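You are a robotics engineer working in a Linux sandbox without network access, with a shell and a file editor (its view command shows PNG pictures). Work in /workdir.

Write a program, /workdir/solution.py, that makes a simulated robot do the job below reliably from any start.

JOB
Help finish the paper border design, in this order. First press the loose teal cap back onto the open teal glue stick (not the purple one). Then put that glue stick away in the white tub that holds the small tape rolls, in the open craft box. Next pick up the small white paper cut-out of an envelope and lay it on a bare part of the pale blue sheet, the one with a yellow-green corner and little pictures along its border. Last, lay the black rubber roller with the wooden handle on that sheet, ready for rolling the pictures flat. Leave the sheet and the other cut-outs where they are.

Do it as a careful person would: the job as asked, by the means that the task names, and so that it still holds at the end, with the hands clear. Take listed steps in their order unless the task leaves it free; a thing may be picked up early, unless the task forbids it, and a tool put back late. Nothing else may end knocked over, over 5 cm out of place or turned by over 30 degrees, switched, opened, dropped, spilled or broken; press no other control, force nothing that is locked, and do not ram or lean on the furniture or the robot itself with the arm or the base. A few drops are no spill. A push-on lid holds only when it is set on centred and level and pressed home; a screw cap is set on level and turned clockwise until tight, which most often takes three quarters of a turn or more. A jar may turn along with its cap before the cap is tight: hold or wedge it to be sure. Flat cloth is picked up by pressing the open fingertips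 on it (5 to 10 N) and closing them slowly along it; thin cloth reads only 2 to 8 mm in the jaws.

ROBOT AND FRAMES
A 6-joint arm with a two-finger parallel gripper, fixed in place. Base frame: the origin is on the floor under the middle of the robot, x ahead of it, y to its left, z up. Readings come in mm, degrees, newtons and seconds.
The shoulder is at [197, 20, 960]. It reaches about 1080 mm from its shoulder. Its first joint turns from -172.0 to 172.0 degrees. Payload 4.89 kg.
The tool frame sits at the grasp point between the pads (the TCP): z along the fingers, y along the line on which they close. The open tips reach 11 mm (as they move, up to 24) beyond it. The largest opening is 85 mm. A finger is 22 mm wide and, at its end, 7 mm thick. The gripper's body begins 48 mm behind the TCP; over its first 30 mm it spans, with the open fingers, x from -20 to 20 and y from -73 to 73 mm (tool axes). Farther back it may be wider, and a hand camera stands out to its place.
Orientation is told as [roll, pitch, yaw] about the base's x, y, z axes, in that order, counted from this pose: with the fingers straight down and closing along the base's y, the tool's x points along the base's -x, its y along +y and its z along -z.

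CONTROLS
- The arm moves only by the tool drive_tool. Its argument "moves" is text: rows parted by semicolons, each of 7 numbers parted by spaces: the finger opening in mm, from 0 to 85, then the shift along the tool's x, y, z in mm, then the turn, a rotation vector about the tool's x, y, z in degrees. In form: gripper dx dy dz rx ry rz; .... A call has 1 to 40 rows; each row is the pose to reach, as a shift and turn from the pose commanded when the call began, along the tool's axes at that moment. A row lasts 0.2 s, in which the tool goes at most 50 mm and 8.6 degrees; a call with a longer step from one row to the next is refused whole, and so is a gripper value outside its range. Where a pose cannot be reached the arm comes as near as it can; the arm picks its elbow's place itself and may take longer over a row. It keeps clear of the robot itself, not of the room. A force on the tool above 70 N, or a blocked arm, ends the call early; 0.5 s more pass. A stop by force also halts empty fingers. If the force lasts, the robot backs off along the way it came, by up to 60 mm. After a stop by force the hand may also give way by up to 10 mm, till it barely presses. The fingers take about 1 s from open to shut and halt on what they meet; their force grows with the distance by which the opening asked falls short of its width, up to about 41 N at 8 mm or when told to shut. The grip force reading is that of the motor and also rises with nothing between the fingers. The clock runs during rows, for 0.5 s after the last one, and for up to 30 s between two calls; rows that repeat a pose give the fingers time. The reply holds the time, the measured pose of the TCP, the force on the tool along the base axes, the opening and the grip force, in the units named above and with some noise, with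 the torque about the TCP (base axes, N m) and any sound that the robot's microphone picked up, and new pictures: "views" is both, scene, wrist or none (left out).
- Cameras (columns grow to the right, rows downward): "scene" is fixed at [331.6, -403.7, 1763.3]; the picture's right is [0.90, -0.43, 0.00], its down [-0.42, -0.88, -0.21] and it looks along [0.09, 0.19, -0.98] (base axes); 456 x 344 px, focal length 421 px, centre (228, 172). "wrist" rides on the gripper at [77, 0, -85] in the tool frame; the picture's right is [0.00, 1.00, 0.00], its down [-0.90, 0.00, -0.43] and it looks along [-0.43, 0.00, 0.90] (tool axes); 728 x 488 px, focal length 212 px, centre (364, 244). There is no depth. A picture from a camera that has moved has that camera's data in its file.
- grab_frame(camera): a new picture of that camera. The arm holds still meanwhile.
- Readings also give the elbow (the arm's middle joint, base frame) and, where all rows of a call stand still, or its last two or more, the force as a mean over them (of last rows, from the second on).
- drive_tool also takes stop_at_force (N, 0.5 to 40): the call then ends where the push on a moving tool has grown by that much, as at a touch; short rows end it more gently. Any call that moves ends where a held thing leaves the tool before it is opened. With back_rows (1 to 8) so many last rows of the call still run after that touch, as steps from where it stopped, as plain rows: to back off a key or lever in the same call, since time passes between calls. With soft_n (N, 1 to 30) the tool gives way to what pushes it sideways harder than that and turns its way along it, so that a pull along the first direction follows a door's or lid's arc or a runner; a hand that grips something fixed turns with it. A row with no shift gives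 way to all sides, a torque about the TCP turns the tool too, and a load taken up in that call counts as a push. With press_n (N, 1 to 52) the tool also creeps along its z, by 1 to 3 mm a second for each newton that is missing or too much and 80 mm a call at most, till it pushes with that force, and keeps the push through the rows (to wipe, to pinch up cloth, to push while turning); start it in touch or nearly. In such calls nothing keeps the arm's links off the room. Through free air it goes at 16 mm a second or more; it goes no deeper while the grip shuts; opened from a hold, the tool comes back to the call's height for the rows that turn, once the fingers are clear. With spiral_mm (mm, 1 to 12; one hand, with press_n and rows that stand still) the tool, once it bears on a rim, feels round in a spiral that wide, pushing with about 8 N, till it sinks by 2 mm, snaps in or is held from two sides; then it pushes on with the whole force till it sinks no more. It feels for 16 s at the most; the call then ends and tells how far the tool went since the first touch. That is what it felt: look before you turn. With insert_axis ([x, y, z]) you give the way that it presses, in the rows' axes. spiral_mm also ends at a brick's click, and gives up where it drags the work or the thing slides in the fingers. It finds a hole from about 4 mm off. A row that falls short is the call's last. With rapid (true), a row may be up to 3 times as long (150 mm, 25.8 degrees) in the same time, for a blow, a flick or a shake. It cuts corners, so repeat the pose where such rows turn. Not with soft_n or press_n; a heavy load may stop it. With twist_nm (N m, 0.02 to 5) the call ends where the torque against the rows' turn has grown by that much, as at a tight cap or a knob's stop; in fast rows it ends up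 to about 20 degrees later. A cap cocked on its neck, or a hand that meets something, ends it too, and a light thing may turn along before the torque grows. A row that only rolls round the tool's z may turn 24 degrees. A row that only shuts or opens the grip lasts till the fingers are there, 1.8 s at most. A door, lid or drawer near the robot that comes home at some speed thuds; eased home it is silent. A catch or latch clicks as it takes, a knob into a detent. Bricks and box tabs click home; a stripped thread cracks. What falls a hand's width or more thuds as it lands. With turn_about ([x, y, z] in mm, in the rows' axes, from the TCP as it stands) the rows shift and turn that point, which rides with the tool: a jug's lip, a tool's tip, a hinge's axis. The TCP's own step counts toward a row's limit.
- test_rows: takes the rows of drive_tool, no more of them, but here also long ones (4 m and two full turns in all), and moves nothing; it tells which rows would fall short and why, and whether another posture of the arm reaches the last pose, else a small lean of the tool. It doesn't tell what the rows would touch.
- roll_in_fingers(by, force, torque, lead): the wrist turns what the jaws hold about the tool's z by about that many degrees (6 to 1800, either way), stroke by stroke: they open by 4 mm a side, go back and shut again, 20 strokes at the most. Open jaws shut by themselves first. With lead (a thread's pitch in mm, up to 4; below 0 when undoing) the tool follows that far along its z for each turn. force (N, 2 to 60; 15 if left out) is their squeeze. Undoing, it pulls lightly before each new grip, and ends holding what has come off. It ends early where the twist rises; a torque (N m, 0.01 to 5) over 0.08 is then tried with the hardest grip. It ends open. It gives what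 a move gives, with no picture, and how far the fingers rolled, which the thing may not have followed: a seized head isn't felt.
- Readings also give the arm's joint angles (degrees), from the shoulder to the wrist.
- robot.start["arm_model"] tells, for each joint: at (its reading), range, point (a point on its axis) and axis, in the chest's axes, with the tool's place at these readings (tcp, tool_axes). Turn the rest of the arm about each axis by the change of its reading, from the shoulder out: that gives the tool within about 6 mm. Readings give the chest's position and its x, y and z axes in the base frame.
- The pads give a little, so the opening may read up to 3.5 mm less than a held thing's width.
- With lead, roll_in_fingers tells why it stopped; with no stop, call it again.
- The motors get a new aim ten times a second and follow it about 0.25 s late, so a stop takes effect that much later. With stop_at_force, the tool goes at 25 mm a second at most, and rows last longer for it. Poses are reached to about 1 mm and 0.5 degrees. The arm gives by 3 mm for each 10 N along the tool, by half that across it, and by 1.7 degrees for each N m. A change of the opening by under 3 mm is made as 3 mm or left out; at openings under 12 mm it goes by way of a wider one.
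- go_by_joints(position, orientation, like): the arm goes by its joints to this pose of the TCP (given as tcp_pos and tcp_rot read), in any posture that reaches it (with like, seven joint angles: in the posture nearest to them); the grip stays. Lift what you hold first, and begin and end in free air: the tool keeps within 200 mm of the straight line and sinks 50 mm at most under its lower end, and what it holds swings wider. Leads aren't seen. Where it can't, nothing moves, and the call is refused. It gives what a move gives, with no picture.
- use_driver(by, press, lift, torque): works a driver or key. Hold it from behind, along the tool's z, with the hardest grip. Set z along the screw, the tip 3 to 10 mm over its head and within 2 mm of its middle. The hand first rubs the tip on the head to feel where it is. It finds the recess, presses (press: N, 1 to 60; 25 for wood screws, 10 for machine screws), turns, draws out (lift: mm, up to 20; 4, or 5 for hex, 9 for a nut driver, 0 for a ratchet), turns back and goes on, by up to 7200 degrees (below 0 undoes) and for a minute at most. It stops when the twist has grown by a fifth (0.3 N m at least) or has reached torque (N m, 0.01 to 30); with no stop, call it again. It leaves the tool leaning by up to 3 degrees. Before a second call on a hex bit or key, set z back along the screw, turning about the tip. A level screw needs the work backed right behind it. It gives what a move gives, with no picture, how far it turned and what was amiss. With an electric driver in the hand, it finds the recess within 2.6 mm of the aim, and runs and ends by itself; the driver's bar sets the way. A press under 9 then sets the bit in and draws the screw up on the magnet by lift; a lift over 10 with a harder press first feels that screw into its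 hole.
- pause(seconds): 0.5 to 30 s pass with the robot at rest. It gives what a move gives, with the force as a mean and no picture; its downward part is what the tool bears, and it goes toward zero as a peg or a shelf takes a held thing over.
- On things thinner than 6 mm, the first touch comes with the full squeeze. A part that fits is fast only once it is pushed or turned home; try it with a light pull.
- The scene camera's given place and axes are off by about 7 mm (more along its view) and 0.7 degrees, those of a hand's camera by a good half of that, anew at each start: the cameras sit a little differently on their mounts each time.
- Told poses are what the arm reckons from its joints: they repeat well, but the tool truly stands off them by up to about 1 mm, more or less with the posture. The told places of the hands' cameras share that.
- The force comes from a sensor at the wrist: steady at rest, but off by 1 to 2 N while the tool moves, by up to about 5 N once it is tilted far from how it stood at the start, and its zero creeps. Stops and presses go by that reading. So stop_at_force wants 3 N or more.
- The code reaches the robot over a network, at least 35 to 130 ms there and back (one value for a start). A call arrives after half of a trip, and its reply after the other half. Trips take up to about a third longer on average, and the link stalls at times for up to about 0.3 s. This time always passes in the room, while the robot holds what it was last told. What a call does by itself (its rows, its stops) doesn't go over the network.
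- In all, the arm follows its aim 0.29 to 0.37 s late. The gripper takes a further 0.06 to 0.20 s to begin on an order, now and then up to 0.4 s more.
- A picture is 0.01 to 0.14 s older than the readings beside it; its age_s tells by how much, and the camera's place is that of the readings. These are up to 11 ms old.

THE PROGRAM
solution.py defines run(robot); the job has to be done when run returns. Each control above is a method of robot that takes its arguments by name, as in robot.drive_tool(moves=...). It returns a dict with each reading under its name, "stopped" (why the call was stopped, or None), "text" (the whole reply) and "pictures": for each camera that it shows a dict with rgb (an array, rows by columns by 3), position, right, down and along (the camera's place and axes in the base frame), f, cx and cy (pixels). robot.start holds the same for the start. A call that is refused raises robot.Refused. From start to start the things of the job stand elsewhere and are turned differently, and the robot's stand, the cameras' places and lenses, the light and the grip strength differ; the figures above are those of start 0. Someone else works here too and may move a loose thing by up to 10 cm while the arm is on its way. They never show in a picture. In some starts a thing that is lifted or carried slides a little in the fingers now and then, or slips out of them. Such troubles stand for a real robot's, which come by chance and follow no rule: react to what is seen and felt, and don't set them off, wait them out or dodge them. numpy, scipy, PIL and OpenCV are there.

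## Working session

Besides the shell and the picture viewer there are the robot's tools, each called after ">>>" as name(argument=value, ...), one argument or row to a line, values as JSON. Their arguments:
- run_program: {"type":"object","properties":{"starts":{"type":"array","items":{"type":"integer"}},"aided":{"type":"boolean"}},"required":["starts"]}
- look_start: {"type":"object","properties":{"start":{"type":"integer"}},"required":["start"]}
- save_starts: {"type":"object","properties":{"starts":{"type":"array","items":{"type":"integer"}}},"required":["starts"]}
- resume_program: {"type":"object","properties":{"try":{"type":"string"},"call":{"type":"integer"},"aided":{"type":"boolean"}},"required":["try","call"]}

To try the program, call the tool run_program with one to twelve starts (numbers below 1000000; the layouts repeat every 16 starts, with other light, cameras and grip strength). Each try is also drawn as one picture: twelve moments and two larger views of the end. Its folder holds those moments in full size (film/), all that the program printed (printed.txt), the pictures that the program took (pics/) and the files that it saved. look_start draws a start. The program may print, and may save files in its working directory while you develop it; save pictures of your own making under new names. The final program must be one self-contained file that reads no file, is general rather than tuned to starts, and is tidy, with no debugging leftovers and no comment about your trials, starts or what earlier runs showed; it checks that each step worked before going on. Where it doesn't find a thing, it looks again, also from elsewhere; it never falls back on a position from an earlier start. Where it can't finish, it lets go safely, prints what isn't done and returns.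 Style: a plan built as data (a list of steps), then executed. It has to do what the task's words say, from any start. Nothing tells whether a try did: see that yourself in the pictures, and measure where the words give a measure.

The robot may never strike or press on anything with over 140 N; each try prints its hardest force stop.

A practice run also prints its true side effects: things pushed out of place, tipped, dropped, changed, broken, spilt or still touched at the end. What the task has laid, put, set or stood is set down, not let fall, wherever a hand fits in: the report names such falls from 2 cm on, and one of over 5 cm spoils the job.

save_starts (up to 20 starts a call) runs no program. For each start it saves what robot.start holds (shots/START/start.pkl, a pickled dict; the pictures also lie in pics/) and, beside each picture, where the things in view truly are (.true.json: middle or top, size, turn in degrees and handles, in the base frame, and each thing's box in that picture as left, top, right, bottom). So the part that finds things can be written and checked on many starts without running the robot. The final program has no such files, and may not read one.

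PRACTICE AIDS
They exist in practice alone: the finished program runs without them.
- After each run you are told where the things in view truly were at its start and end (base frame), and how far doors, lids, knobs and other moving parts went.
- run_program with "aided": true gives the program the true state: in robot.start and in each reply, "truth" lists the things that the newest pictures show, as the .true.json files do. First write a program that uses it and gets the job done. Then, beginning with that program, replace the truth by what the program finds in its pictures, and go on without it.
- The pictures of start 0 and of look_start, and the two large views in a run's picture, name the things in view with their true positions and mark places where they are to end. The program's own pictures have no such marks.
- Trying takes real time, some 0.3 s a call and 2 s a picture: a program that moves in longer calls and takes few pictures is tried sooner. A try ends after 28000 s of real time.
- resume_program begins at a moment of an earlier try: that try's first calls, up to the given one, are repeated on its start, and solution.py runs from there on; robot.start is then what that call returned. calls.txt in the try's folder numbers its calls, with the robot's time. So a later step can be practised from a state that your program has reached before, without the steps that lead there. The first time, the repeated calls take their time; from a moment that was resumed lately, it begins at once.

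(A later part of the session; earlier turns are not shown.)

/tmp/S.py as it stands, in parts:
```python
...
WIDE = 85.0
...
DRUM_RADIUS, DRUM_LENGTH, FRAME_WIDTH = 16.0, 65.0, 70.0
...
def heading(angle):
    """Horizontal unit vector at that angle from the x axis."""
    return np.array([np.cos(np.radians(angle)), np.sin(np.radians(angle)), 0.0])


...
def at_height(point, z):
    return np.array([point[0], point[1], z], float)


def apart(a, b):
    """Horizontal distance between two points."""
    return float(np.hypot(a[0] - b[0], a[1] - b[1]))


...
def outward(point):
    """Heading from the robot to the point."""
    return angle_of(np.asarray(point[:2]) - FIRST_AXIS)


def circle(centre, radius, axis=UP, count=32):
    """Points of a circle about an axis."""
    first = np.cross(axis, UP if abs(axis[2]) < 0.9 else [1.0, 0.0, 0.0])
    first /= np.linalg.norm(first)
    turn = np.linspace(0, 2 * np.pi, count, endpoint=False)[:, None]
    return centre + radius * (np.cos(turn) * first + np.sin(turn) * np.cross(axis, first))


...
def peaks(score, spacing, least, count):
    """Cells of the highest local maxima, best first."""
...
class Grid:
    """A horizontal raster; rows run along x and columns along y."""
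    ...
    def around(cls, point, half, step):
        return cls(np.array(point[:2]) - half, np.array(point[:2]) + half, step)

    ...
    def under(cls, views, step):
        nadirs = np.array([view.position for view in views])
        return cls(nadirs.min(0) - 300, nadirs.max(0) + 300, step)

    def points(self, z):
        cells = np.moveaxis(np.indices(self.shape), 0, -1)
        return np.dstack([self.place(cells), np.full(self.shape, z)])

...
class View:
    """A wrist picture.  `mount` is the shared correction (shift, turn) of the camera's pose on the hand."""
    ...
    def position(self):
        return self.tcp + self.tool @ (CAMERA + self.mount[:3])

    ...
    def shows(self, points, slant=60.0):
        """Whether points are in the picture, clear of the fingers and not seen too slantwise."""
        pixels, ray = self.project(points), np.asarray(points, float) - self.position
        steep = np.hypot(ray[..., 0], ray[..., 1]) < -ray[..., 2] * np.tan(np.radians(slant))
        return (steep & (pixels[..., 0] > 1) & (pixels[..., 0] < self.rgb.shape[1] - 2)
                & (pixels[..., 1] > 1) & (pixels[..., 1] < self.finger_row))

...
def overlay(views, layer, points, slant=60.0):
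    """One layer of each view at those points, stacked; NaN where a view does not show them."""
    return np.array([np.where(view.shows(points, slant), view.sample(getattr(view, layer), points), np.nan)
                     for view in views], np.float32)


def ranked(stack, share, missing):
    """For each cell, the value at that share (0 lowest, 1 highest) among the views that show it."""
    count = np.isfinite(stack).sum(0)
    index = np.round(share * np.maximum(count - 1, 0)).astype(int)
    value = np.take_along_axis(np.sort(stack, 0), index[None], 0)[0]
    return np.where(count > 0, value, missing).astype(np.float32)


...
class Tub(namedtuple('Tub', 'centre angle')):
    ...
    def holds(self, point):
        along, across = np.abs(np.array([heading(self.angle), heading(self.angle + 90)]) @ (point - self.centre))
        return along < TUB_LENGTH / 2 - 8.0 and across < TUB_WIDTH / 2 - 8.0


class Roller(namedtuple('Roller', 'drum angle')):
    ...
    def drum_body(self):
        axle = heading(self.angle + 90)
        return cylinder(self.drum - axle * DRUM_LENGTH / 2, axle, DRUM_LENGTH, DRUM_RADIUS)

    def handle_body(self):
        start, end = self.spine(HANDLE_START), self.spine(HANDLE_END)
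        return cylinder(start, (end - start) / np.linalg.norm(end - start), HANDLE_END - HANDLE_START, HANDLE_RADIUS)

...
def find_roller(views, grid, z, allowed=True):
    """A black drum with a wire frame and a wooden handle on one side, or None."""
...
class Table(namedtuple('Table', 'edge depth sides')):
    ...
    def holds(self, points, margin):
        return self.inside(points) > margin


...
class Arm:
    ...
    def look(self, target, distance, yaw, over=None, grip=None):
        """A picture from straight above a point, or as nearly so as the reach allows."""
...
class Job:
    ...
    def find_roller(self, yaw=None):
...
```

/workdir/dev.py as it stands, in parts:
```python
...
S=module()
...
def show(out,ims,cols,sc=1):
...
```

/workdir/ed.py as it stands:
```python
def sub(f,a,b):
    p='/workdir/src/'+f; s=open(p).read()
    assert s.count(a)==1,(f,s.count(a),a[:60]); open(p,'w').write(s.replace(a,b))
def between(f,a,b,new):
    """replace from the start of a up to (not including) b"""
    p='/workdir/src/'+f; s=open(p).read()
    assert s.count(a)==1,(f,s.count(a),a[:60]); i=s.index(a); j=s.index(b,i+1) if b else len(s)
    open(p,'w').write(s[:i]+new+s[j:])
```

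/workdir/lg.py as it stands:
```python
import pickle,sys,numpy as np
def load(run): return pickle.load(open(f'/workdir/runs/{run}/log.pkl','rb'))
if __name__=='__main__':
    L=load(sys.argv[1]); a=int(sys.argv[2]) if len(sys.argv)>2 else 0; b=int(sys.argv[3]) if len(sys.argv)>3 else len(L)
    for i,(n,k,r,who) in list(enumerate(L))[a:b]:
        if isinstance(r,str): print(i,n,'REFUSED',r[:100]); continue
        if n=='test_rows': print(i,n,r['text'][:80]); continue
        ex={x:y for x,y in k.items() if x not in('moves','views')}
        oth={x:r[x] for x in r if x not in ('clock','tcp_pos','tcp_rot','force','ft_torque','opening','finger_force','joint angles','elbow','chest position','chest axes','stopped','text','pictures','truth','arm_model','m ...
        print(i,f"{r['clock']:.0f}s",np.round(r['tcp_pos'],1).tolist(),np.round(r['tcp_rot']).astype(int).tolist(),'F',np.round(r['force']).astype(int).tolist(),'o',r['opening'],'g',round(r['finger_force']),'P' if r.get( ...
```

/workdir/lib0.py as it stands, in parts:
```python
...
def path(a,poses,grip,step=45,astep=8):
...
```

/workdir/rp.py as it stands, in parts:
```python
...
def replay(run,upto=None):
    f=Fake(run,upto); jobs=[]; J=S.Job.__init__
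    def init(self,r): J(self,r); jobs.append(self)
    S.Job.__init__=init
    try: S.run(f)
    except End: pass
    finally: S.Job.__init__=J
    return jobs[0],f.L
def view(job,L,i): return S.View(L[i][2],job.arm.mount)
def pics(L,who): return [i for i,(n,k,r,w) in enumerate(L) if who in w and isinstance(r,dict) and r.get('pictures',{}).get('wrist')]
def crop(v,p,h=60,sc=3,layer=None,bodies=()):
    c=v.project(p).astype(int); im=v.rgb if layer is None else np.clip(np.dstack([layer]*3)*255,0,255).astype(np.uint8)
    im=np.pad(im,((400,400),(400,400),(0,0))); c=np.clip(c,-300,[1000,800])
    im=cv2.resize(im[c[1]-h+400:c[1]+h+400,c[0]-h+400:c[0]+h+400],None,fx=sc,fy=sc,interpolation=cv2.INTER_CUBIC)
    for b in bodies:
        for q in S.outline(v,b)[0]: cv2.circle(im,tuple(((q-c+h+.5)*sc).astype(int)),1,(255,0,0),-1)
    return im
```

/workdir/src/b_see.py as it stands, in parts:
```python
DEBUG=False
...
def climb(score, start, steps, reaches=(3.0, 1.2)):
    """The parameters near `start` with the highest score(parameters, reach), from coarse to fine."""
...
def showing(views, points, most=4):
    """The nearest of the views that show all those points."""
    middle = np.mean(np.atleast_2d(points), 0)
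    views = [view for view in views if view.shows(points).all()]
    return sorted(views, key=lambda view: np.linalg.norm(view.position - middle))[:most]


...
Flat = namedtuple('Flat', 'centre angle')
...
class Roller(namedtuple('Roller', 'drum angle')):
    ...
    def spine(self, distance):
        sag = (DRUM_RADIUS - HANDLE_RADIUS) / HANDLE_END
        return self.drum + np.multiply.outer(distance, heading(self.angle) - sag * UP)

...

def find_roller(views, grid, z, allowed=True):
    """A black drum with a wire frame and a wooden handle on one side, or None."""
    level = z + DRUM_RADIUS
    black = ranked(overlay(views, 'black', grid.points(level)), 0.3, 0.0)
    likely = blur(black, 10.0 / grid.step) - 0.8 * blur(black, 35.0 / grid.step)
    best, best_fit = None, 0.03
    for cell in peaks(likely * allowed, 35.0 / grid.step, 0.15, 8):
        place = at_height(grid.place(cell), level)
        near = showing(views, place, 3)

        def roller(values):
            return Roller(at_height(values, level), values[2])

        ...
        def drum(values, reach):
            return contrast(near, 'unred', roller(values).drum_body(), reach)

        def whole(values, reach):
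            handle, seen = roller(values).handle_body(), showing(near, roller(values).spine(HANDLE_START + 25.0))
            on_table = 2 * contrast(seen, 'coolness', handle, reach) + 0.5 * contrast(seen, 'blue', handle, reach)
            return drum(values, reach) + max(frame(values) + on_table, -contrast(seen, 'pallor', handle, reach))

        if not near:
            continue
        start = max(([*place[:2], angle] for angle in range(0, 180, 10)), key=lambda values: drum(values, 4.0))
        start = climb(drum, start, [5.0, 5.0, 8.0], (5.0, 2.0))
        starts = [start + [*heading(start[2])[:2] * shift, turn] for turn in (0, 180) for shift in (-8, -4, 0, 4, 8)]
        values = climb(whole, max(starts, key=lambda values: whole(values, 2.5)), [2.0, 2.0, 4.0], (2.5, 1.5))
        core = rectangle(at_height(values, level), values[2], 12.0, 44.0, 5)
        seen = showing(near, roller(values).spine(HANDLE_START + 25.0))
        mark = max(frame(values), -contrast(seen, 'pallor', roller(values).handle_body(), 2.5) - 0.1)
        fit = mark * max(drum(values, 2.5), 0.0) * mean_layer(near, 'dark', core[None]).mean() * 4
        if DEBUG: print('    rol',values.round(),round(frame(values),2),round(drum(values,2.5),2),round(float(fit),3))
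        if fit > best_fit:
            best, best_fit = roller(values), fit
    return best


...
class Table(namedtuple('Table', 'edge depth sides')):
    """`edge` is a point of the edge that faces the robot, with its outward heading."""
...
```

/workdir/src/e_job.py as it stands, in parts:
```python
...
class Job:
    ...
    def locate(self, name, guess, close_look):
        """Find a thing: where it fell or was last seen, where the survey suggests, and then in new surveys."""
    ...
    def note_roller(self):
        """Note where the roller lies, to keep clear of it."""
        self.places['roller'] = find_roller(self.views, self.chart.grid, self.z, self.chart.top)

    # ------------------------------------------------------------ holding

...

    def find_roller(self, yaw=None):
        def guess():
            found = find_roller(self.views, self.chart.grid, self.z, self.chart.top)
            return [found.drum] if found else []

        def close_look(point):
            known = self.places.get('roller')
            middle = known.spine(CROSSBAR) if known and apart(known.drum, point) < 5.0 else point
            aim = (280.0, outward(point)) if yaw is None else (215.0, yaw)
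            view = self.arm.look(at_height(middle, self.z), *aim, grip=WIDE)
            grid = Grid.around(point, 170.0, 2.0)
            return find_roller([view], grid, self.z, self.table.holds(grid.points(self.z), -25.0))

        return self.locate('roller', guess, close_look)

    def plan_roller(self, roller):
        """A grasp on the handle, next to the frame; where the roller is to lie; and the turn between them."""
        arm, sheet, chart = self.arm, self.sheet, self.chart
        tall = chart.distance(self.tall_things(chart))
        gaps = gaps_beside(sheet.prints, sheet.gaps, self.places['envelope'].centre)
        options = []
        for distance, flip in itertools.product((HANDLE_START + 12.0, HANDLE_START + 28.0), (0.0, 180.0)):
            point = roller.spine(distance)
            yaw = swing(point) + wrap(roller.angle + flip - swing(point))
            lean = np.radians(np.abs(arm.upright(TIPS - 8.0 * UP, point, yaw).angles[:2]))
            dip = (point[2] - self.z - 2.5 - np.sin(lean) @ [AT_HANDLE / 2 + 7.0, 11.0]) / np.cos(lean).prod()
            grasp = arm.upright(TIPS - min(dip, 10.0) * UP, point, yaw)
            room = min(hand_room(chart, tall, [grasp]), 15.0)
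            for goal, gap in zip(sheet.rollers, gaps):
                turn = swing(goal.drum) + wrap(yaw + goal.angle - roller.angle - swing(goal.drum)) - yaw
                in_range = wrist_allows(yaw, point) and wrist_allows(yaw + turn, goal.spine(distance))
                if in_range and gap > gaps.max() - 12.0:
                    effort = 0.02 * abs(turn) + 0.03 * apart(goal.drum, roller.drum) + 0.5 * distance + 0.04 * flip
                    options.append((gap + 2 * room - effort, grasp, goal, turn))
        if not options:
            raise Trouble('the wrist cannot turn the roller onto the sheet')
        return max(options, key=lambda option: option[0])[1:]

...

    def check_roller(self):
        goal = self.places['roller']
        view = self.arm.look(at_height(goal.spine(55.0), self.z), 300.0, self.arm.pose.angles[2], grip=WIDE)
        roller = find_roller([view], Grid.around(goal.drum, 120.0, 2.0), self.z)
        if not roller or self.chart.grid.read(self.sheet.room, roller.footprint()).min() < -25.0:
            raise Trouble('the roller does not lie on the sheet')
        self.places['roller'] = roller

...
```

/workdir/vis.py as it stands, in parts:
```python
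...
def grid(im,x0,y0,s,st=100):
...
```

```bash
cd /workdir; cat > t_r4.py <<'E'
from rp import *
import sys
ims=[]
job,L=replay('029_start113',17)
S.DEBUG=True
for i in (83,98,114,120,121,122,123,127,128):
    v=view(job,L,i)
    g=S.Grid.around([420,-540],170.,2.)
    print(i); r=S.find_roller([v],g,job.z,job.table.holds(g.points(job.z),-25.)); print(r)
    ims.append(crop(v,np.array([415,-560,760.]),110,2,bodies=[r.drum_body(),r.handle_body()] if r else []))
show('v/a.png',ims,3,1)
E
python3 t_r4.py; cat runs/029_start113/*.txt | grep -i roller | head
```

```text
Done: look over the table.
83
    rol [ 403. -494.  347.] -0.11 0.1 -0.039
    rol [ 338. -418.   -0.] -0.01 0.16 -0.008
    rol [ 344. -587.   15.] -0.01 0.15 -0.005
    rol [ 338. -451.  179.] -0.04 0.16 -0.028
    rol [ 337. -387.   -0.] -0.02 0.16 -0.007
    rol [ 337. -640.  180.] -0.02 0.14 -0.009
    rol [ 337. -696.  179.] -0.03 0.16 -0.016
    rol [ 381. -510.  292.] 0.44 0.13 0.153
Roller(drum=array([ 380.51221096, -509.62687754,  765.2       ]), angle=np.float64(292.2981254371539))
98
    rol [ 398. -502.  291.] 0.44 0.37 0.643
    rol [ 337. -403.  359.] -0.01 0.14 -0.005
    rol [ 337. -588.  191.] -0.0 0.18 -0.002
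    rol [ 337. -425.   -1.] -0.01 0.18 -0.006
    rol [ 338. -453.  178.] -0.02 0.17 -0.012
    rol [ 338. -606.  181.] -0.01 0.17 -0.005
    rol [ 338. -649.    1.] -0.02 0.14 -0.013
    rol [ 338. -692.   -1.] -0.01 0.16 -0.008
Roller(drum=array([ 398.35707177, -502.39786905,  765.2       ]), angle=np.float64(290.806199159456))
114
    rol [ 398. -502.  291.] 0.48 0.39 0.727
    rol [ 337. -404.  360.] -0.02 0.14 -0.009
    rol [ 337. -589.   14.] -0.01 0.18 -0.009
    rol [ 338. -425.   -0.] -0.01 0.19 -0.009
    rol [ 338. -456.   -1.] -0.01 0.18 -0.008
    rol [ 337. -649.    1.] -0.03 0.14 -0.016
    rol [ 337. -606.  181.] -0.01 0.17 -0.005
    rol [ 337. -706.   -2.] -0.02 0.17 -0.013
Roller(drum=array([ 398.43590214, -502.21283614,  765.2       ]), angle=np.float64(290.62945910564963))
120
    rol [ 405. -494.  348.] -0.07 0.1 -0.026
    rol [ 338. -425.   -1.] -0.01 0.15 -0.002
    rol [ 339. -652.    1.] -0.03 0.15 -0.016
    rol [ 374. -512.  291.] 0.05 0.12 0.018
    rol [ 339. -703.  179.] -0.02 0.16 -0.009
    rol [ 339. -620.  180.] -0.03 0.16 -0.018
    rol [ 339. -552.    2.] -0.03 0.15 -0.015
    rol [ 339. -535.  179.] -0.02 0.12 -0.005
None
121
    rol [ 406. -492.  169.] -0.03 0.07 -0.007
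    rol [ 340. -651.    1.] -0.02 0.12 -0.011
    rol [ 399. -503.  291.] 0.64 0.35 0.883
    rol [ 340. -629.  180.] -0.04 0.12 -0.018
    rol [ 340. -612.  359.] -0.02 0.1 -0.009
    rol [ 335. -483.  325.] -0.06 0.04 -0.005
    rol [ 333. -533.   59.] -0.04 0.03 -0.005
    rol [ 531. -452.  291.] -0.01 0.02 -0.0
Roller(drum=array([ 398.75796621, -502.95881818,  765.2       ]), angle=np.float64(290.64668016225653))
122
    rol [ 398. -503.  291.] 0.57 0.39 0.864
    rol [ 339. -655.  181.] 0.01 0.14 0.002
    rol [ 385. -509.  265.] -0.08 0.05 -0.012
    rol [ 339. -629.   -1.] -0.02 0.14 -0.012
    rol [ 321. -586.  283.] -0.01 0.09 -0.005
    rol [ 327. -483.  215.] -0.04 0.04 -0.002
    rol [ 338. -549.   -1.] -0.02 0.11 -0.006
    rol [ 532. -464.  275.] -0.0 0.03 -0.0
Roller(drum=array([ 397.98841104, -503.12214421,  765.2       ]), angle=np.float64(290.90200651006194))
123
    rol [ 403. -503.  291.] 0.54 0.03 0.055
    rol [ 339. -592.    1.] -0.02 0.11 -0.005
    rol [ 385. -507.  290.] 0.01 0.14 0.003
    rol [ 338. -553.  361.] -0.02 0.11 -0.008
    rol [ 335. -460.    7.] -0.03 0.07 -0.003
    rol [ 332. -522.   62.] -0.03 0.03 -0.003
    rol [ 411. -478.   21.] -0.02 0.13 -0.012
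    rol [ 522. -464.  280.] -0.0 0.02 -0.0
Roller(drum=array([ 403.21829909, -503.0708894 ,  765.2       ]), angle=np.float64(290.94568839316946))
127
    rol [ 407. -492.  351.] -0.13 0.07 -0.029
    rol [ 340. -651.    2.] -0.02 0.12 -0.01
    rol [ 379. -510.  289.] 0.34 0.1 0.092
    rol [ 340. -623.  180.] -0.08 0.12 -0.038
    rol [ 336. -586.  347.] -0.04 0.04 -0.005
    rol [ 330. -475.  129.] -0.03 0.04 -0.003
    rol [ 321. -528.  238.] -0.01 0.05 -0.002
    rol [ 540. -461.  281.] -0.0 0.03 -0.0
Roller(drum=array([ 379.12390751, -510.29891286,  765.2       ]), angle=np.float64(288.79354563137997))
128
    rol [ 410. -491.  351.] -0.06 0.06 -0.013
    rol [ 338. -652.    3.] -0.01 0.11 -0.005
    rol [ 385. -508.  291.] 0.53 0.14 0.21
    rol [ 339. -613.  181.] -0.02 0.11 -0.008
    rol [ 338. -579.  360.] -0.01 0.12 -0.006
    rol [ 322. -461.  306.] -0.04 0.03 -0.001
    rol [ 339. -550.   -0.] -0.02 0.09 -0.004
    rol [ 533. -465.  270.] -0.0 0.03 -0.0
Roller(drum=array([ 384.62219542, -508.13202799,  765.2       ]), angle=np.float64(290.88987558604975))
Trouble: the roller is nowhere to be seen.
Trouble: the roller is nowhere to be seen.
Done: lay the roller on the sheet.
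```

View /workdir/v/a.png

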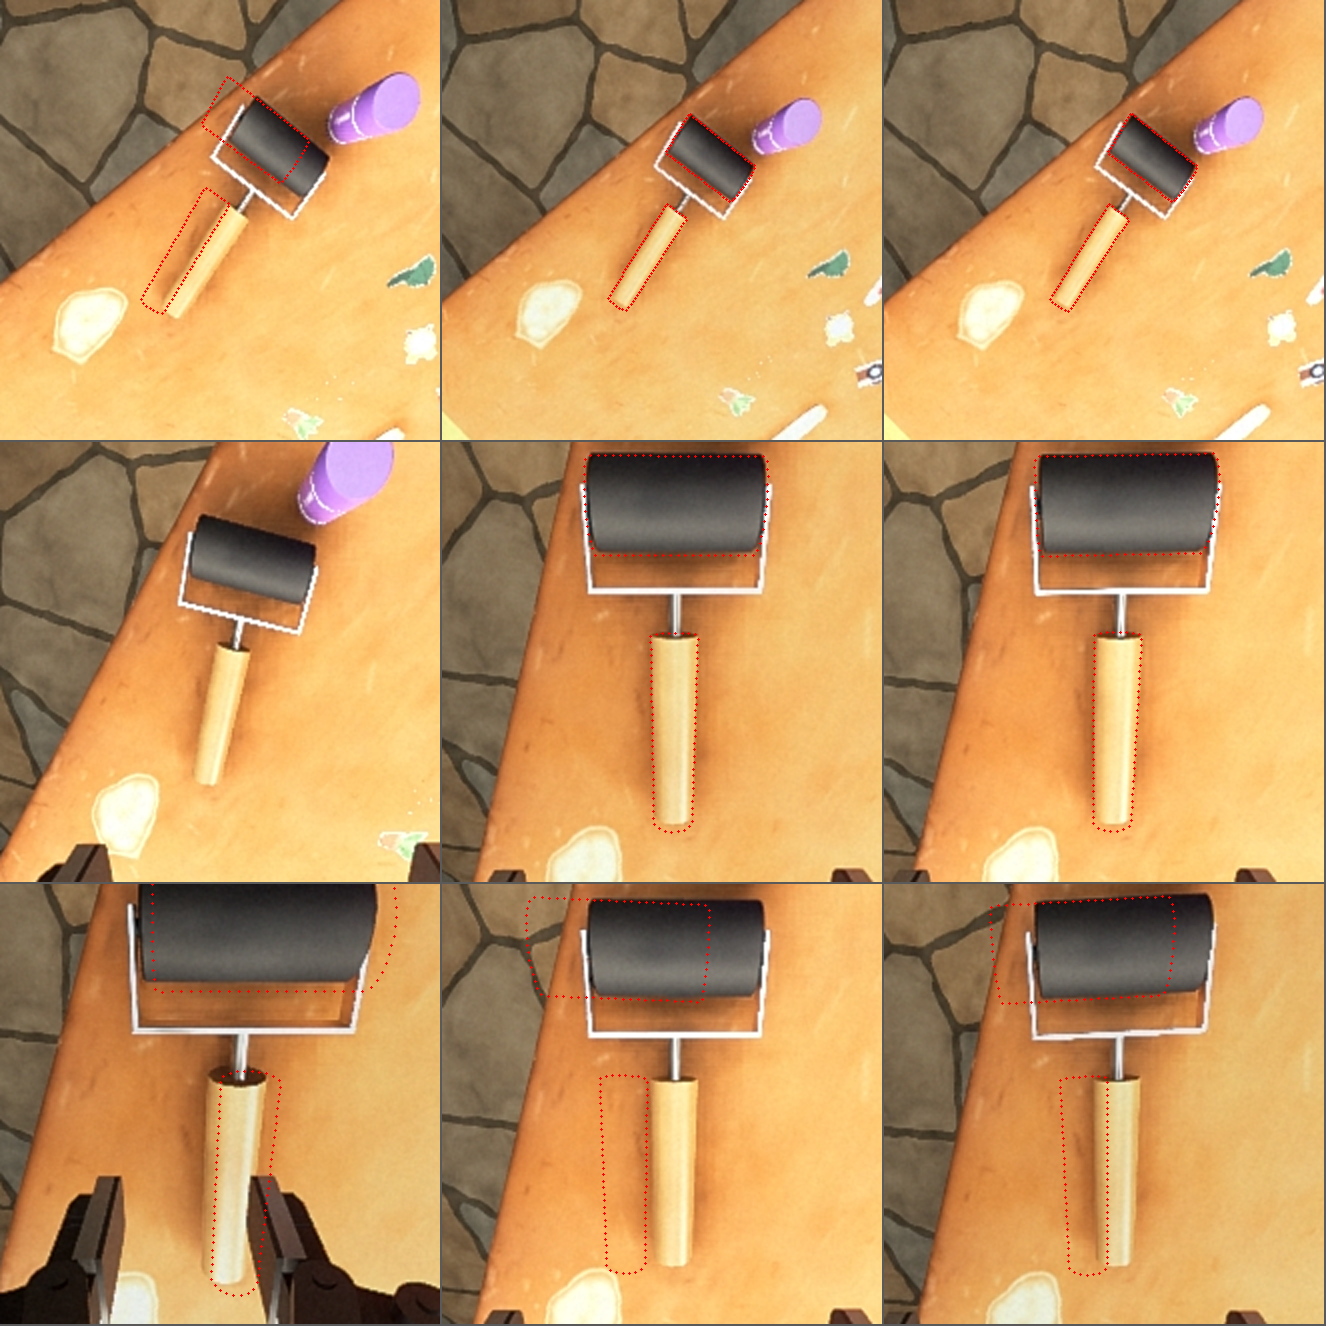

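```bash
cd /workdir; cat > t_r5.py <<'E'
from rp import *
import sys,os,io,contextlib
# cache: calibrated state and all wrist views per run
out={}
for d in sorted(glob.glob('runs/02[569]_start*')):
    run=os.path.basename(d)
    with contextlib.redirect_stdout(io.StringIO()):
        job,L=replay(run,17)
    if job.table is None: print(run,'no table'); continue
    idx=[i for i,(n,k,r,w) in enumerate(L) if isinstance(r,dict) and r.get('pictures',{}).get('wrist') and i>0]
    keep=[i for i in idx if 'find_roller' in L[i][3] or 'check_roller' in L[i][3] or i<17]
    out[run]=dict(z=job.z,table=(tuple(job.table.edge),job.table.depth,job.table.sides),mount=job.arm.mount.copy(),
        replies={i:(dict(tcp_pos=L[i][2]['tcp_pos'],tcp_rot=L[i][2]['tcp_rot'],pictures={'wrist':L[i][2]['pictures']['wrist']}),L[i][3]) for i in keep})
    pickle.dump(out[run],open(f'v/rol_{run}.pkl','wb')); print(run,len(keep),flush=True); out={}
E
time python3 t_r5.py; du -sh v; df -h /workdir | tail -1
```

```text
025_start0 19
025_start1 14
025_start2 14
025_start3 14
026_start1 14
026_start3 14
026_start4 14
026_start8 19
029_start109 16
029_start110 14
029_start111 26
029_start112 38
029_start113 69
029_start114 14
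029_start115 14
029_start116 18
471M	v
/dev/vda        252G  6.9G   75G   9% /
real	5m8.823s
user	5m3.142s
sys	0m6.985s
```

```bash
cd /workdir; cp -r src src_031; cat > e1.py <<'E'
from ed import *
between('b_see.py','def find_roller(views','        def roller(values):','''def drum_marks(black, step):
    """For each cell: by how much a drum's place there is blacker than the band round it, and the best heading."""
    offsets, angles, scores = Grid.around((0.0, 0.0), 48.0, step).points(0.0), np.arange(0.0, 180.0, 10.0), []
    for angle in angles:
        gap = np.maximum(np.abs(offsets @ heading(angle)) - DRUM_RADIUS,
                         np.abs(offsets @ heading(angle + 90)) - DRUM_LENGTH / 2)
        inner, band = gap < -2.0, (gap > 3.0) & (gap < 12.0)
        scores.append(cv2.filter2D(black, -1, np.float32(inner / inner.sum() - band / band.sum())))
    return np.max(scores, 0), angles[np.argmax(scores, 0)]


def find_roller(views, grid, z, table):
    """A black drum with a wire frame and a wooden handle on one side, or None."""
    level = z + DRUM_RADIUS
    black = ranked(overlay(views, 'black', grid.points(level)), 0.3, 0.0)
    likely, angles = drum_marks(black * table.holds(grid.points(level), -4.0), grid.step)
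    best, best_fit = None, 0.08
    for cell in peaks(likely, 35.0 / grid.step, 0.3, 5):
        place = at_height(grid.place(cell), level)
        near = showing(views, place, 3)

''')
sub('b_see.py','''        start = max(([*place[:2], angle] for angle in range(0, 180, 10)), key=lambda values: drum(values, 4.0))
        start = climb(drum, start, [5.0, 5.0, 8.0], (5.0, 2.0))
''','''        start = climb(drum, [*place[:2], angles[cell]], [3.0, 3.0, 6.0], (4.0, 2.0))
''')
sub('b_see.py',"if DEBUG: print('    rol',values.round(),","if DEBUG: print('    rol',round(float(likely[cell]),2),values.round(),")
E
cat ed.py; python3 e1.py; grep -n "def find_roller" -A14 src/b_see.py
cat > t_r6.py <<'E'
from dev import *
import os
def load(f):
    d=pickle.load(open(f,'rb')); e,dp,sd=d['table']; d['table']=S.Table(S.Flat(*e),dp,sd)
    d['views']={i:(S.View(r,d['mount']),w) for i,(r,w) in d['replies'].items()}; return d
if __name__=='__main__':
  for f in sorted(glob.glob('v/rol_*.pkl')):
    if len(sys.argv)>1 and not any(a in f for a in sys.argv[1:]): continue
    d=load(f); z=d['z']; T=d['table']
    V=[v for i,(v,w) in d['views'].items() if i<17]
    def fmt(r): return None if r is None else (*r.drum[:2].round().astype(int).tolist(),round(r.angle%360))
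    t=time.time(); r=S.find_roller(V,S.Grid.under(V,2.),z,T); line=f'{f[6:-4]} survey {fmt(r)} {time.time()-t:.1f}s |'
    sv=[]
    for i,(v,w) in d['views'].items():
        if i<17: continue
        if 'survey' in w:
            sv.append(v)
            if i+1 not in d['views'] or 'survey' not in d['views'][i+1][1]:
                line+=f' S{i}:{fmt(S.find_roller(sv[-6:],S.Grid.under(V,2.),z,T))}'; sv=[]
            continue
        line+=f' {i}:{fmt(S.find_roller([v],S.Grid.around(v.position,170.,2.),z,T))}'
    print(line.replace(', ',','),flush=True)
E
python3 t_r6.py
```

```text
def sub(f,a,b):
    p='/workdir/src/'+f; s=open(p).read()
    assert s.count(a)==1,(f,s.count(a),a[:60]); open(p,'w').write(s.replace(a,b))
def between(f,a,b,new):
    """replace from the start of a up to (not including) b"""
    p='/workdir/src/'+f; s=open(p).read()
    assert s.count(a)==1,(f,s.count(a),a[:60]); i=s.index(a); j=s.index(b,i+1) if b else len(s)
    open(p,'w').write(s[:i]+new+s[j:])
314:def find_roller(views, grid, z, table):
315-    """A black drum with a wire frame and a wooden handle on one side, or None."""
316-    level = z + DRUM_RADIUS
317-    black = ranked(overlay(views, 'black', grid.points(level)), 0.3, 0.0)
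318-    likely, angles = drum_marks(black * table.holds(grid.points(level), -4.0), grid.step)
319-    best, best_fit = None, 0.08
320-    for cell in peaks(likely, 35.0 / grid.step, 0.3, 5):
321-        place = at_height(grid.place(cell), level)
322-        near = showing(views, place, 3)
323-
324-        def roller(values):
325-            return Roller(at_height(values, level), values[2])
326-
327-        def frame(values):
328-            """How much the shiny crossbar stands out, lighter or darker than its surroundings."""
025_start0 survey (426,-592,28) 2.3s | 76:(427,-591,28) 77:(427,-591,28) 80:(416,-622,339) 81:(417,-621,338) 82:(417,-621,338) 83:(417,-621,338) 84:(417,-621,338) 94:(542,62,99)
025_start1 survey None 1.7s | 74:(400,-502,291) 75:(400,-502,290) 85:(492,13,100)
025_start2 survey (618,-741,314) 1.8s | 76:(619,-745,310) 77:(617,-742,310) 87:(592,-40,100)
025_start3 survey (505,-618,39) 1.8s | 76:(505,-618,39) 77:(505,-617,39) 86:(589,62,100)
026_start1 survey None 1.7s | 74:(400,-502,291) 75:(400,-502,290) 85:(491,13,100)
026_start3 survey (506,-618,39) 2.0s | 76:(506,-618,39) 77:(505,-618,39) 86:(589,63,100)
026_start4 survey (588,-690,305) 2.1s | 75:(588,-690,305) 76:(588,-690,305) 86:(623,20,120)
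026_start8 survey (455,-716,342) 2.2s | 74:(457,-715,343) 75:(456,-716,342) 84:(548,-4,98) 85:(548,-4,98) 86:(549,-4,98) 87:(548,-4,98) 95:(543,5,100)
029_start109 survey (650,-500,178) 2.1s | 75:(650,-500,178) 77:(650,-500,178) 81:(648,-517,216) 82:(649,-517,216) 92:(592,64,100)
029_start110 survey (408,-770,338) 1.9s | 75:(409,-770,337) 76:(408,-770,337) 85:(491,11,100)
029_start111 survey (373,-582,344) 1.5s | 155:(375,-583,345) 156:(374,-582,345) 163:(429,-545,346) 164:(430,-547,347) 165:None S173:None 174:(429,-546,347) 183:(493,9,100)
029_start112 survey (426,-592,28) 2.0s | 76:(426,-592,28) 77:(426,-592,28) 84:(678,-328,360) 85:(678,-329,0) 86:None S94:(678,-329,360) 95:(678,-328,360) 98:(736,-326,3) 99:(735,-326,3) 106:(755,-278,356) 107:(757,-279,357) 108:None S114:(756,-277,356) 115:(756,-279,357) 123:(543,53,100)
029_start113 survey None 1.8s | S89:None S104:None S119:(398,-501,291) 120:(399,-503,291) 121:(399,-503,291) 122:(398,-503,291) 126:(398,-503,291) 127:(399,-503,291) 128:(398,-503,291) 129:(399,-504,291) 130:(398,-503,291) 134:(398,-503,291) 135:(399,-503,290) 136:(399,-503,291) 137:(398,-503,290) 138:(398,-503,291) 139:(398,-503,291) 140:(399,-504,291) 150:(487,8,100)
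029_start114 survey (617,-741,310) 1.8s | 75:(619,-743,310) 76:(620,-744,310) 86:(592,-43,100)
029_start115 survey (505,-617,39) 2.0s | 75:(505,-617,39) 76:(505,-618,40) 85:(590,63,100)
029_start116 survey (587,-691,305) 2.2s | 91:(583,-686,305) 92:(584,-686,305) 99:(579,-681,306) 100:(581,-684,306) 101:(579,-680,306) 102:(582,-684,306) 111:(592,6,100)
```

```bash
cd /workdir; cat > t_r7.py <<'E'
from t_r6 import *
from rp import crop
S.DEBUG=True
ims=[]
for run,calls,p in (('025_start1',range(1,17),(400,-502)),('029_start111',range(166,174),(429,-546))):
    d=load(f'v/rol_{run}.pkl'); z=d['z']; T=d['table']; V=[v for i,(v,w) in d['views'].items() if i in calls]
    p=np.array([*p,z+16]); g=S.Grid.around(p,100.,2.)
    print(run,S.find_roller(V,g,z,T))
    st=S.overlay(V,'black',g.points(z+16))
    b=S.ranked(st,0.3,0.); ims.append(cv2.resize(b,(300,300))); ims.append(cv2.resize(S.drum_marks(b*T.holds(g.points(z+16),-4.),2.)[0],(300,300)))
    for v,s in zip(V,st):
        if v.shows(p): ims.append(crop(v,p,50,3)); ims.append(crop(v,p,50,3,v.black))
show('v/a.png',ims,6,.8)
E
python3 t_r7.py
```

```text
    rol 0.89 [ 402. -504.  291.] 0.14 0.14 0.078
    rol 0.36 [ 402. -504.  291.] 0.12 0.17 0.084
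025_start1 Roller(drum=array([ 401.93087895, -503.507634  ,  764.9       ]), angle=np.float64(290.66852330319244))
    rol 0.96 [ 429. -547.  347.] 0.3 0.39 0.47
    rol 0.35 [ 429. -547.  347.] 0.3 0.39 0.475
    rol 0.34 [ 429. -547.  347.] 0.3 0.39 0.472
029_start111 Roller(drum=array([ 429.38589125, -546.58111696,  766.        ]), angle=np.float64(347.2819050534305))
```

View /workdir/v/a.png

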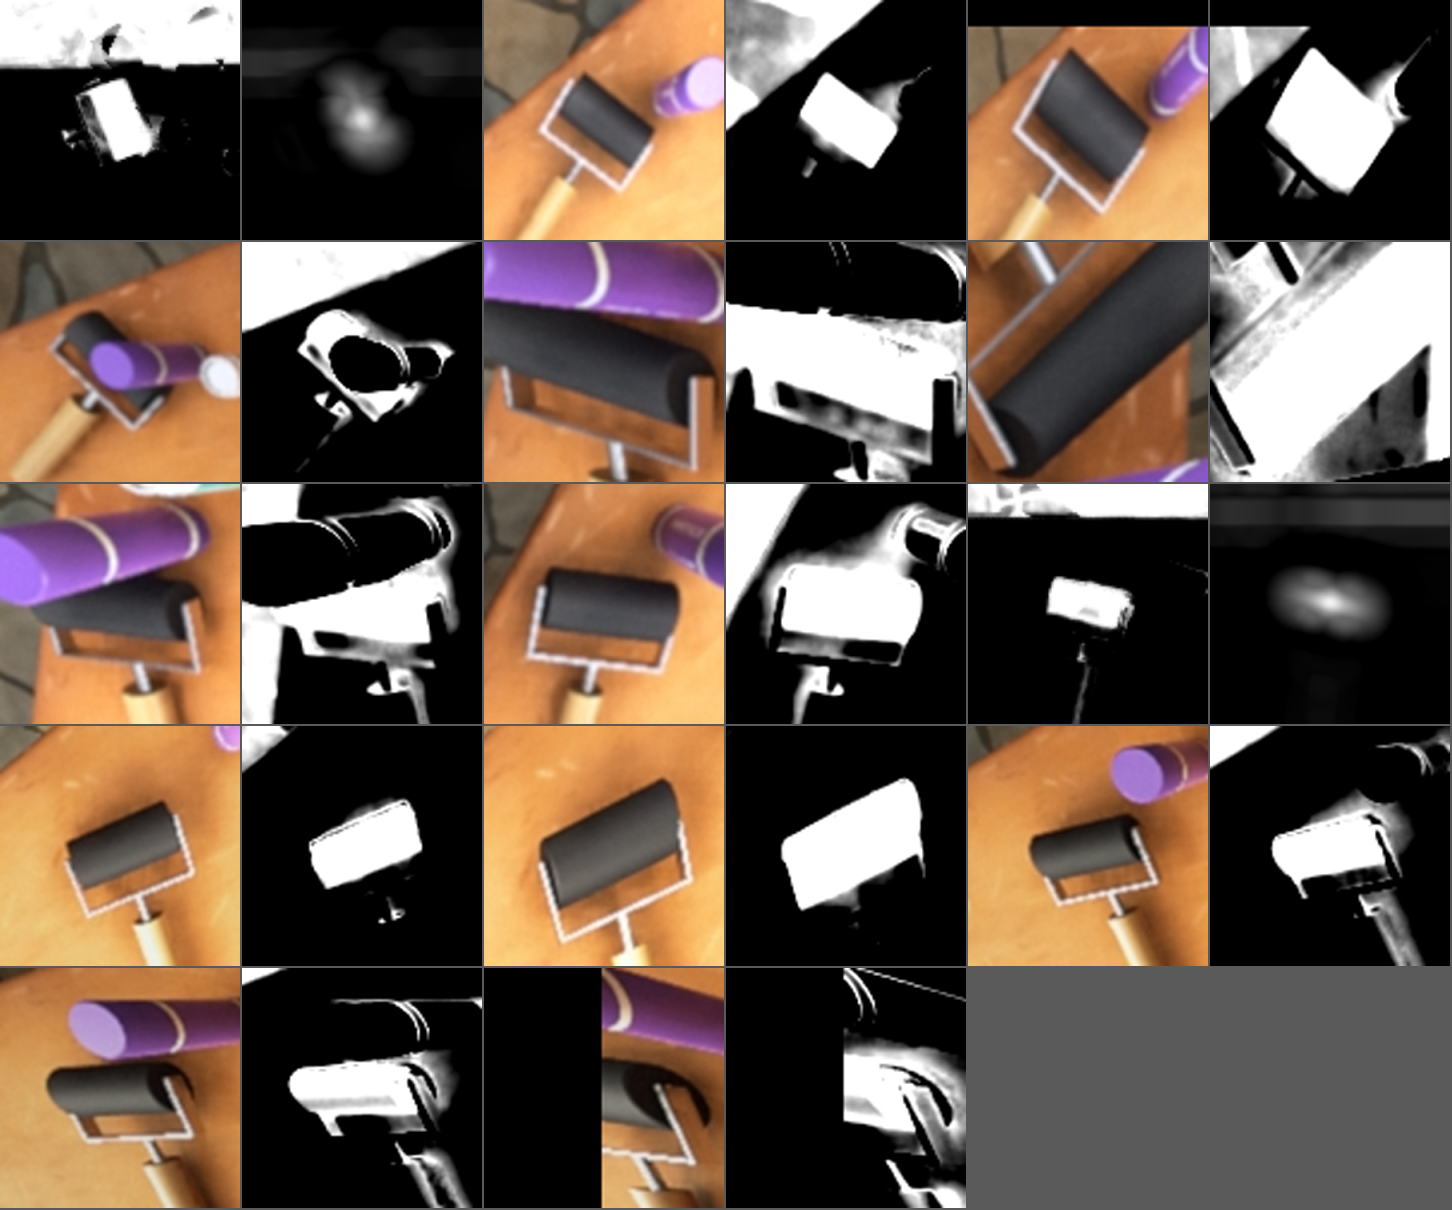

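```bash
cd /workdir; cat > e1.py <<'E'
from ed import *
between('b_see.py','def drum_marks(','        def roller(values):','''def find_drums(views, grid, z, table):
    """Places and headings at which a patch of the drum's size is blacker than the band round it."""
    points = grid.points(z + DRUM_RADIUS)
    black = ranked(overlay(views, 'black', points), 0.4, 0.0) * table.holds(points, -4.0)
    offsets, angles, scores = Grid.around((0.0, 0.0), 48.0, grid.step).points(0.0), np.arange(0.0, 180.0, 10.0), []
    for angle in angles:
        gap = np.maximum(np.abs(offsets @ heading(angle)) - DRUM_RADIUS,
                         np.abs(offsets @ heading(angle + 90)) - DRUM_LENGTH / 2)
        inner, band = gap < -2.0, (gap > 3.0) & (gap < 12.0)
        scores.append(cv2.filter2D(black, -1, np.float32(inner / inner.sum() - band / band.sum())))
    return [(points[cell], angles[np.argmax(scores, 0)[cell]])
            for cell in peaks(np.max(scores, 0), 45.0 / grid.step, 0.35, 5)]


def find_roller(views, grid, z, table):
    """A black drum with a wire frame and a wooden handle on one side, or None."""
    level = z + DRUM_RADIUS
    best, best_fit = None, 0.08
    for place, angle in find_drums(views, grid, z, table):
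        near = sorted(showing(views, circle(place, DRUM_RADIUS), None),
                      key=lambda view: apart(view.position, place) / (view.position[2] - z))[:2]

''')
sub('b_see.py','[*place[:2], angles[cell]]','[*place[:2], angle]')
sub('b_see.py',"print('    rol',round(float(likely[cell]),2),","print('    rol',")
sub('e_job.py',"find_roller(self.views, self.chart.grid, self.z, self.chart.top)\n\n","find_roller(self.views, self.chart.grid, self.z, self.table)\n\n")
between('e_job.py','    def find_roller(self, yaw=None):','    def plan_roller','''    def find_roller(self, yaw=None):
        def guess():
            return [place for place, _ in find_drums(self.views, self.chart.grid, self.z, self.table)]

        def close_look(point):
            aim = (290.0, outward(point)) if yaw is None else (225.0, yaw)
            known = self.places.get('roller')
            middle = known.spine(DRUM_RADIUS) if known and apart(known.drum, point) < 5.0 else point
            view = self.arm.look(at_height(middle, self.z), *aim, grip=WIDE)
            return find_roller([view], Grid.around(point, 170.0, 2.0), self.z, self.table)

        return self.locate('roller', guess, close_look)

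''')
sub('e_job.py',"Grid.around(goal.drum, 120.0, 2.0), self.z)","Grid.around(goal.drum, 120.0, 2.0), self.z, self.table)")
E
python3 e1.py; sed -i 's/sv\[-6:\]/sv[-8:]/' t_r6.py; sed -i "s/{time.time()-t:.1f}s |'/{[p[:2].round().tolist() for p,a in S.find_drums(V,S.Grid.under(V,2.),z,T)]} |'/" t_r6.py; python3 t_r6.py; grep -n "falls" src/e_job.py
```

```text
025_start0 survey (426,-593,28) [[427.0,-592.0],[721.0,34.0],[1095.0,236.0],[749.0,-858.0],[755.0,238.0]] | 76:(427,-591,28) 77:(427,-591,28) 80:(416,-622,339) 81:(417,-621,338) 82:(417,-621,338) 83:(417,-621,338) 84:(417,-621,338) 94:(542,62,99)
025_start1 survey (401,-503,291) [[400.0,-500.0],[1078.0,170.0],[668.0,-20.0],[1080.0,26.0],[1080.0,96.0]] | 74:(400,-502,291) 75:(400,-502,290) 85:(492,13,100)
025_start2 survey (618,-741,310) [[614.0,-746.0],[1074.0,138.0],[460.0,120.0],[774.0,-62.0],[456.0,28.0]] | 76:(619,-744,310) 77:(617,-742,311) 87:(592,-40,100)
025_start3 survey (505,-618,39) [[509.0,-618.0],[1055.0,238.0],[775.0,26.0],[1101.0,238.0],[481.0,240.0]] | 76:(505,-618,39) 77:(505,-617,39) 86:(589,62,100)
026_start1 survey (399,-502,291) [[401.0,-500.0],[1077.0,170.0],[667.0,-20.0],[1079.0,24.0],[1079.0,96.0]] | 74:(400,-502,291) 75:(400,-502,290) 85:(491,13,100)
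026_start3 survey (505,-618,39) [[507.0,-617.0],[1055.0,239.0],[1101.0,239.0],[775.0,25.0],[803.0,-855.0]] | 76:(505,-618,39) 77:(505,-618,39) 86:(589,63,100)
026_start4 survey (588,-691,305) [[1085.0,189.0],[587.0,-689.0],[785.0,-31.0],[515.0,191.0],[1039.0,189.0]] | 75:(588,-690,305) 76:(588,-690,305) 86:(623,20,120)
026_start8 survey (455,-716,343) [[456.0,-717.0],[412.0,171.0],[1100.0,187.0],[722.0,-15.0],[788.0,-923.0]] | 74:(457,-715,343) 75:(456,-716,342) 84:(548,-4,98) 85:(548,-4,98) 86:(549,-4,98) 87:(548,-4,98) 95:(543,5,100)
029_start109 survey (650,-500,178) [[649.0,-499.0],[1063.0,237.0],[771.0,29.0],[461.0,221.0],[801.0,-857.0]] | 75:(650,-500,178) 77:(650,-500,178) 81:(648,-517,216) 82:(649,-517,216) 92:(592,64,100)
029_start110 survey (409,-772,338) [[406.0,-772.0],[1060.0,176.0],[670.0,-16.0],[452.0,192.0],[1078.0,116.0]] | 75:(409,-770,337) 76:(408,-770,337) 85:(491,11,100)
029_start111 survey (374,-583,345) [[373.0,-583.0],[1057.0,185.0],[675.0,5.0],[677.0,-43.0],[425.0,189.0]] | 155:(375,-583,345) 156:(374,-582,345) 163:(429,-545,346) 164:(430,-547,347) 165:None S173:(429,-546,347) 174:(429,-546,347) 183:(493,9,100)
029_start112 survey (426,-592,27) [[429.0,-591.0],[717.0,47.0],[523.0,239.0],[839.0,241.0],[567.0,245.0]] | 76:(426,-592,28) 77:(426,-592,28) 84:(678,-328,360) 85:(678,-329,360) 86:None S94:(678,-329,360) 95:(679,-328,360) 98:(736,-326,3) 99:(735,-326,3) 106:(756,-278,356) 107:(757,-279,357) 108:None S114:(757,-277,356) 115:(756,-279,357) 123:(543,53,100)
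029_start113 survey (398,-502,291) [[400.0,-502.0],[1062.0,170.0],[668.0,-26.0],[1076.0,94.0],[460.0,190.0]] | S89:(398,-503,291) S104:(398,-502,291) S119:(398,-503,291) 120:(399,-503,291) 121:(399,-503,291) 122:(398,-503,291) 126:(398,-503,291) 127:(399,-503,291) 128:(398,-503,291) 129:(399,-504,291) 130:(398,-503,291) 134:(398,-503,291) 135:(399,-503,290) 136:(399,-503,291) 137:(398,-503,290) 138:(398,-503,291) 139:(398,-503,291) 140:(399,-504,291) 150:(487,8,100)
029_start114 survey (617,-741,310) [[615.0,-741.0],[459.0,121.0],[1099.0,139.0],[769.0,-73.0],[457.0,47.0]] | 75:(617,-740,310) 76:(620,-744,310) 86:(592,-43,100)
029_start115 survey (505,-617,40) [[507.0,-617.0],[1073.0,237.0],[771.0,27.0],[1027.0,237.0],[817.0,-859.0]] | 75:(505,-617,39) 76:(505,-618,40) 85:(590,63,100)
029_start116 survey (587,-690,304) [[585.0,-686.0],[771.0,-34.0],[791.0,8.0],[993.0,186.0],[535.0,186.0]] | 91:(583,-686,305) 92:(584,-686,305) 99:(579,-681,306) 100:(581,-684,306) 101:(579,-680,306) 102:(582,-684,306) 111:(592,6,100)
22:        self.places, self.falls = {}, {}    # by name: things as last seen, and where they left the fingers
117:        last = self.falls.get(name, self.places[name][0] if self.places.get(name) else None)
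121:            if attempt == 1 and name in self.falls:
150:        rises = (0.0, 14.0, 35.0) if name in self.falls else (0.0,)
180:            self.held, self.falls[held.name] = None, at_height(self.arm.earlier.outer(TIPS), self.z)
285:        self.falls.pop(self.held.name, None)
295:        self.falls[name] = spot
325:        self.falls[name] = at_height(rod.centre, self.z)
345:        if stick and not self.cap_is_on and 'cap' in self.falls and apart(self.falls['cap'], stick.centre) < 40.0:
418:                self.cap_is_on, self.falls['cap'] = False, top
436:        self.falls.clear()
483:            self.falls['glue stick'] = stick.centre
626:        self.falls.pop('envelope', None)
```

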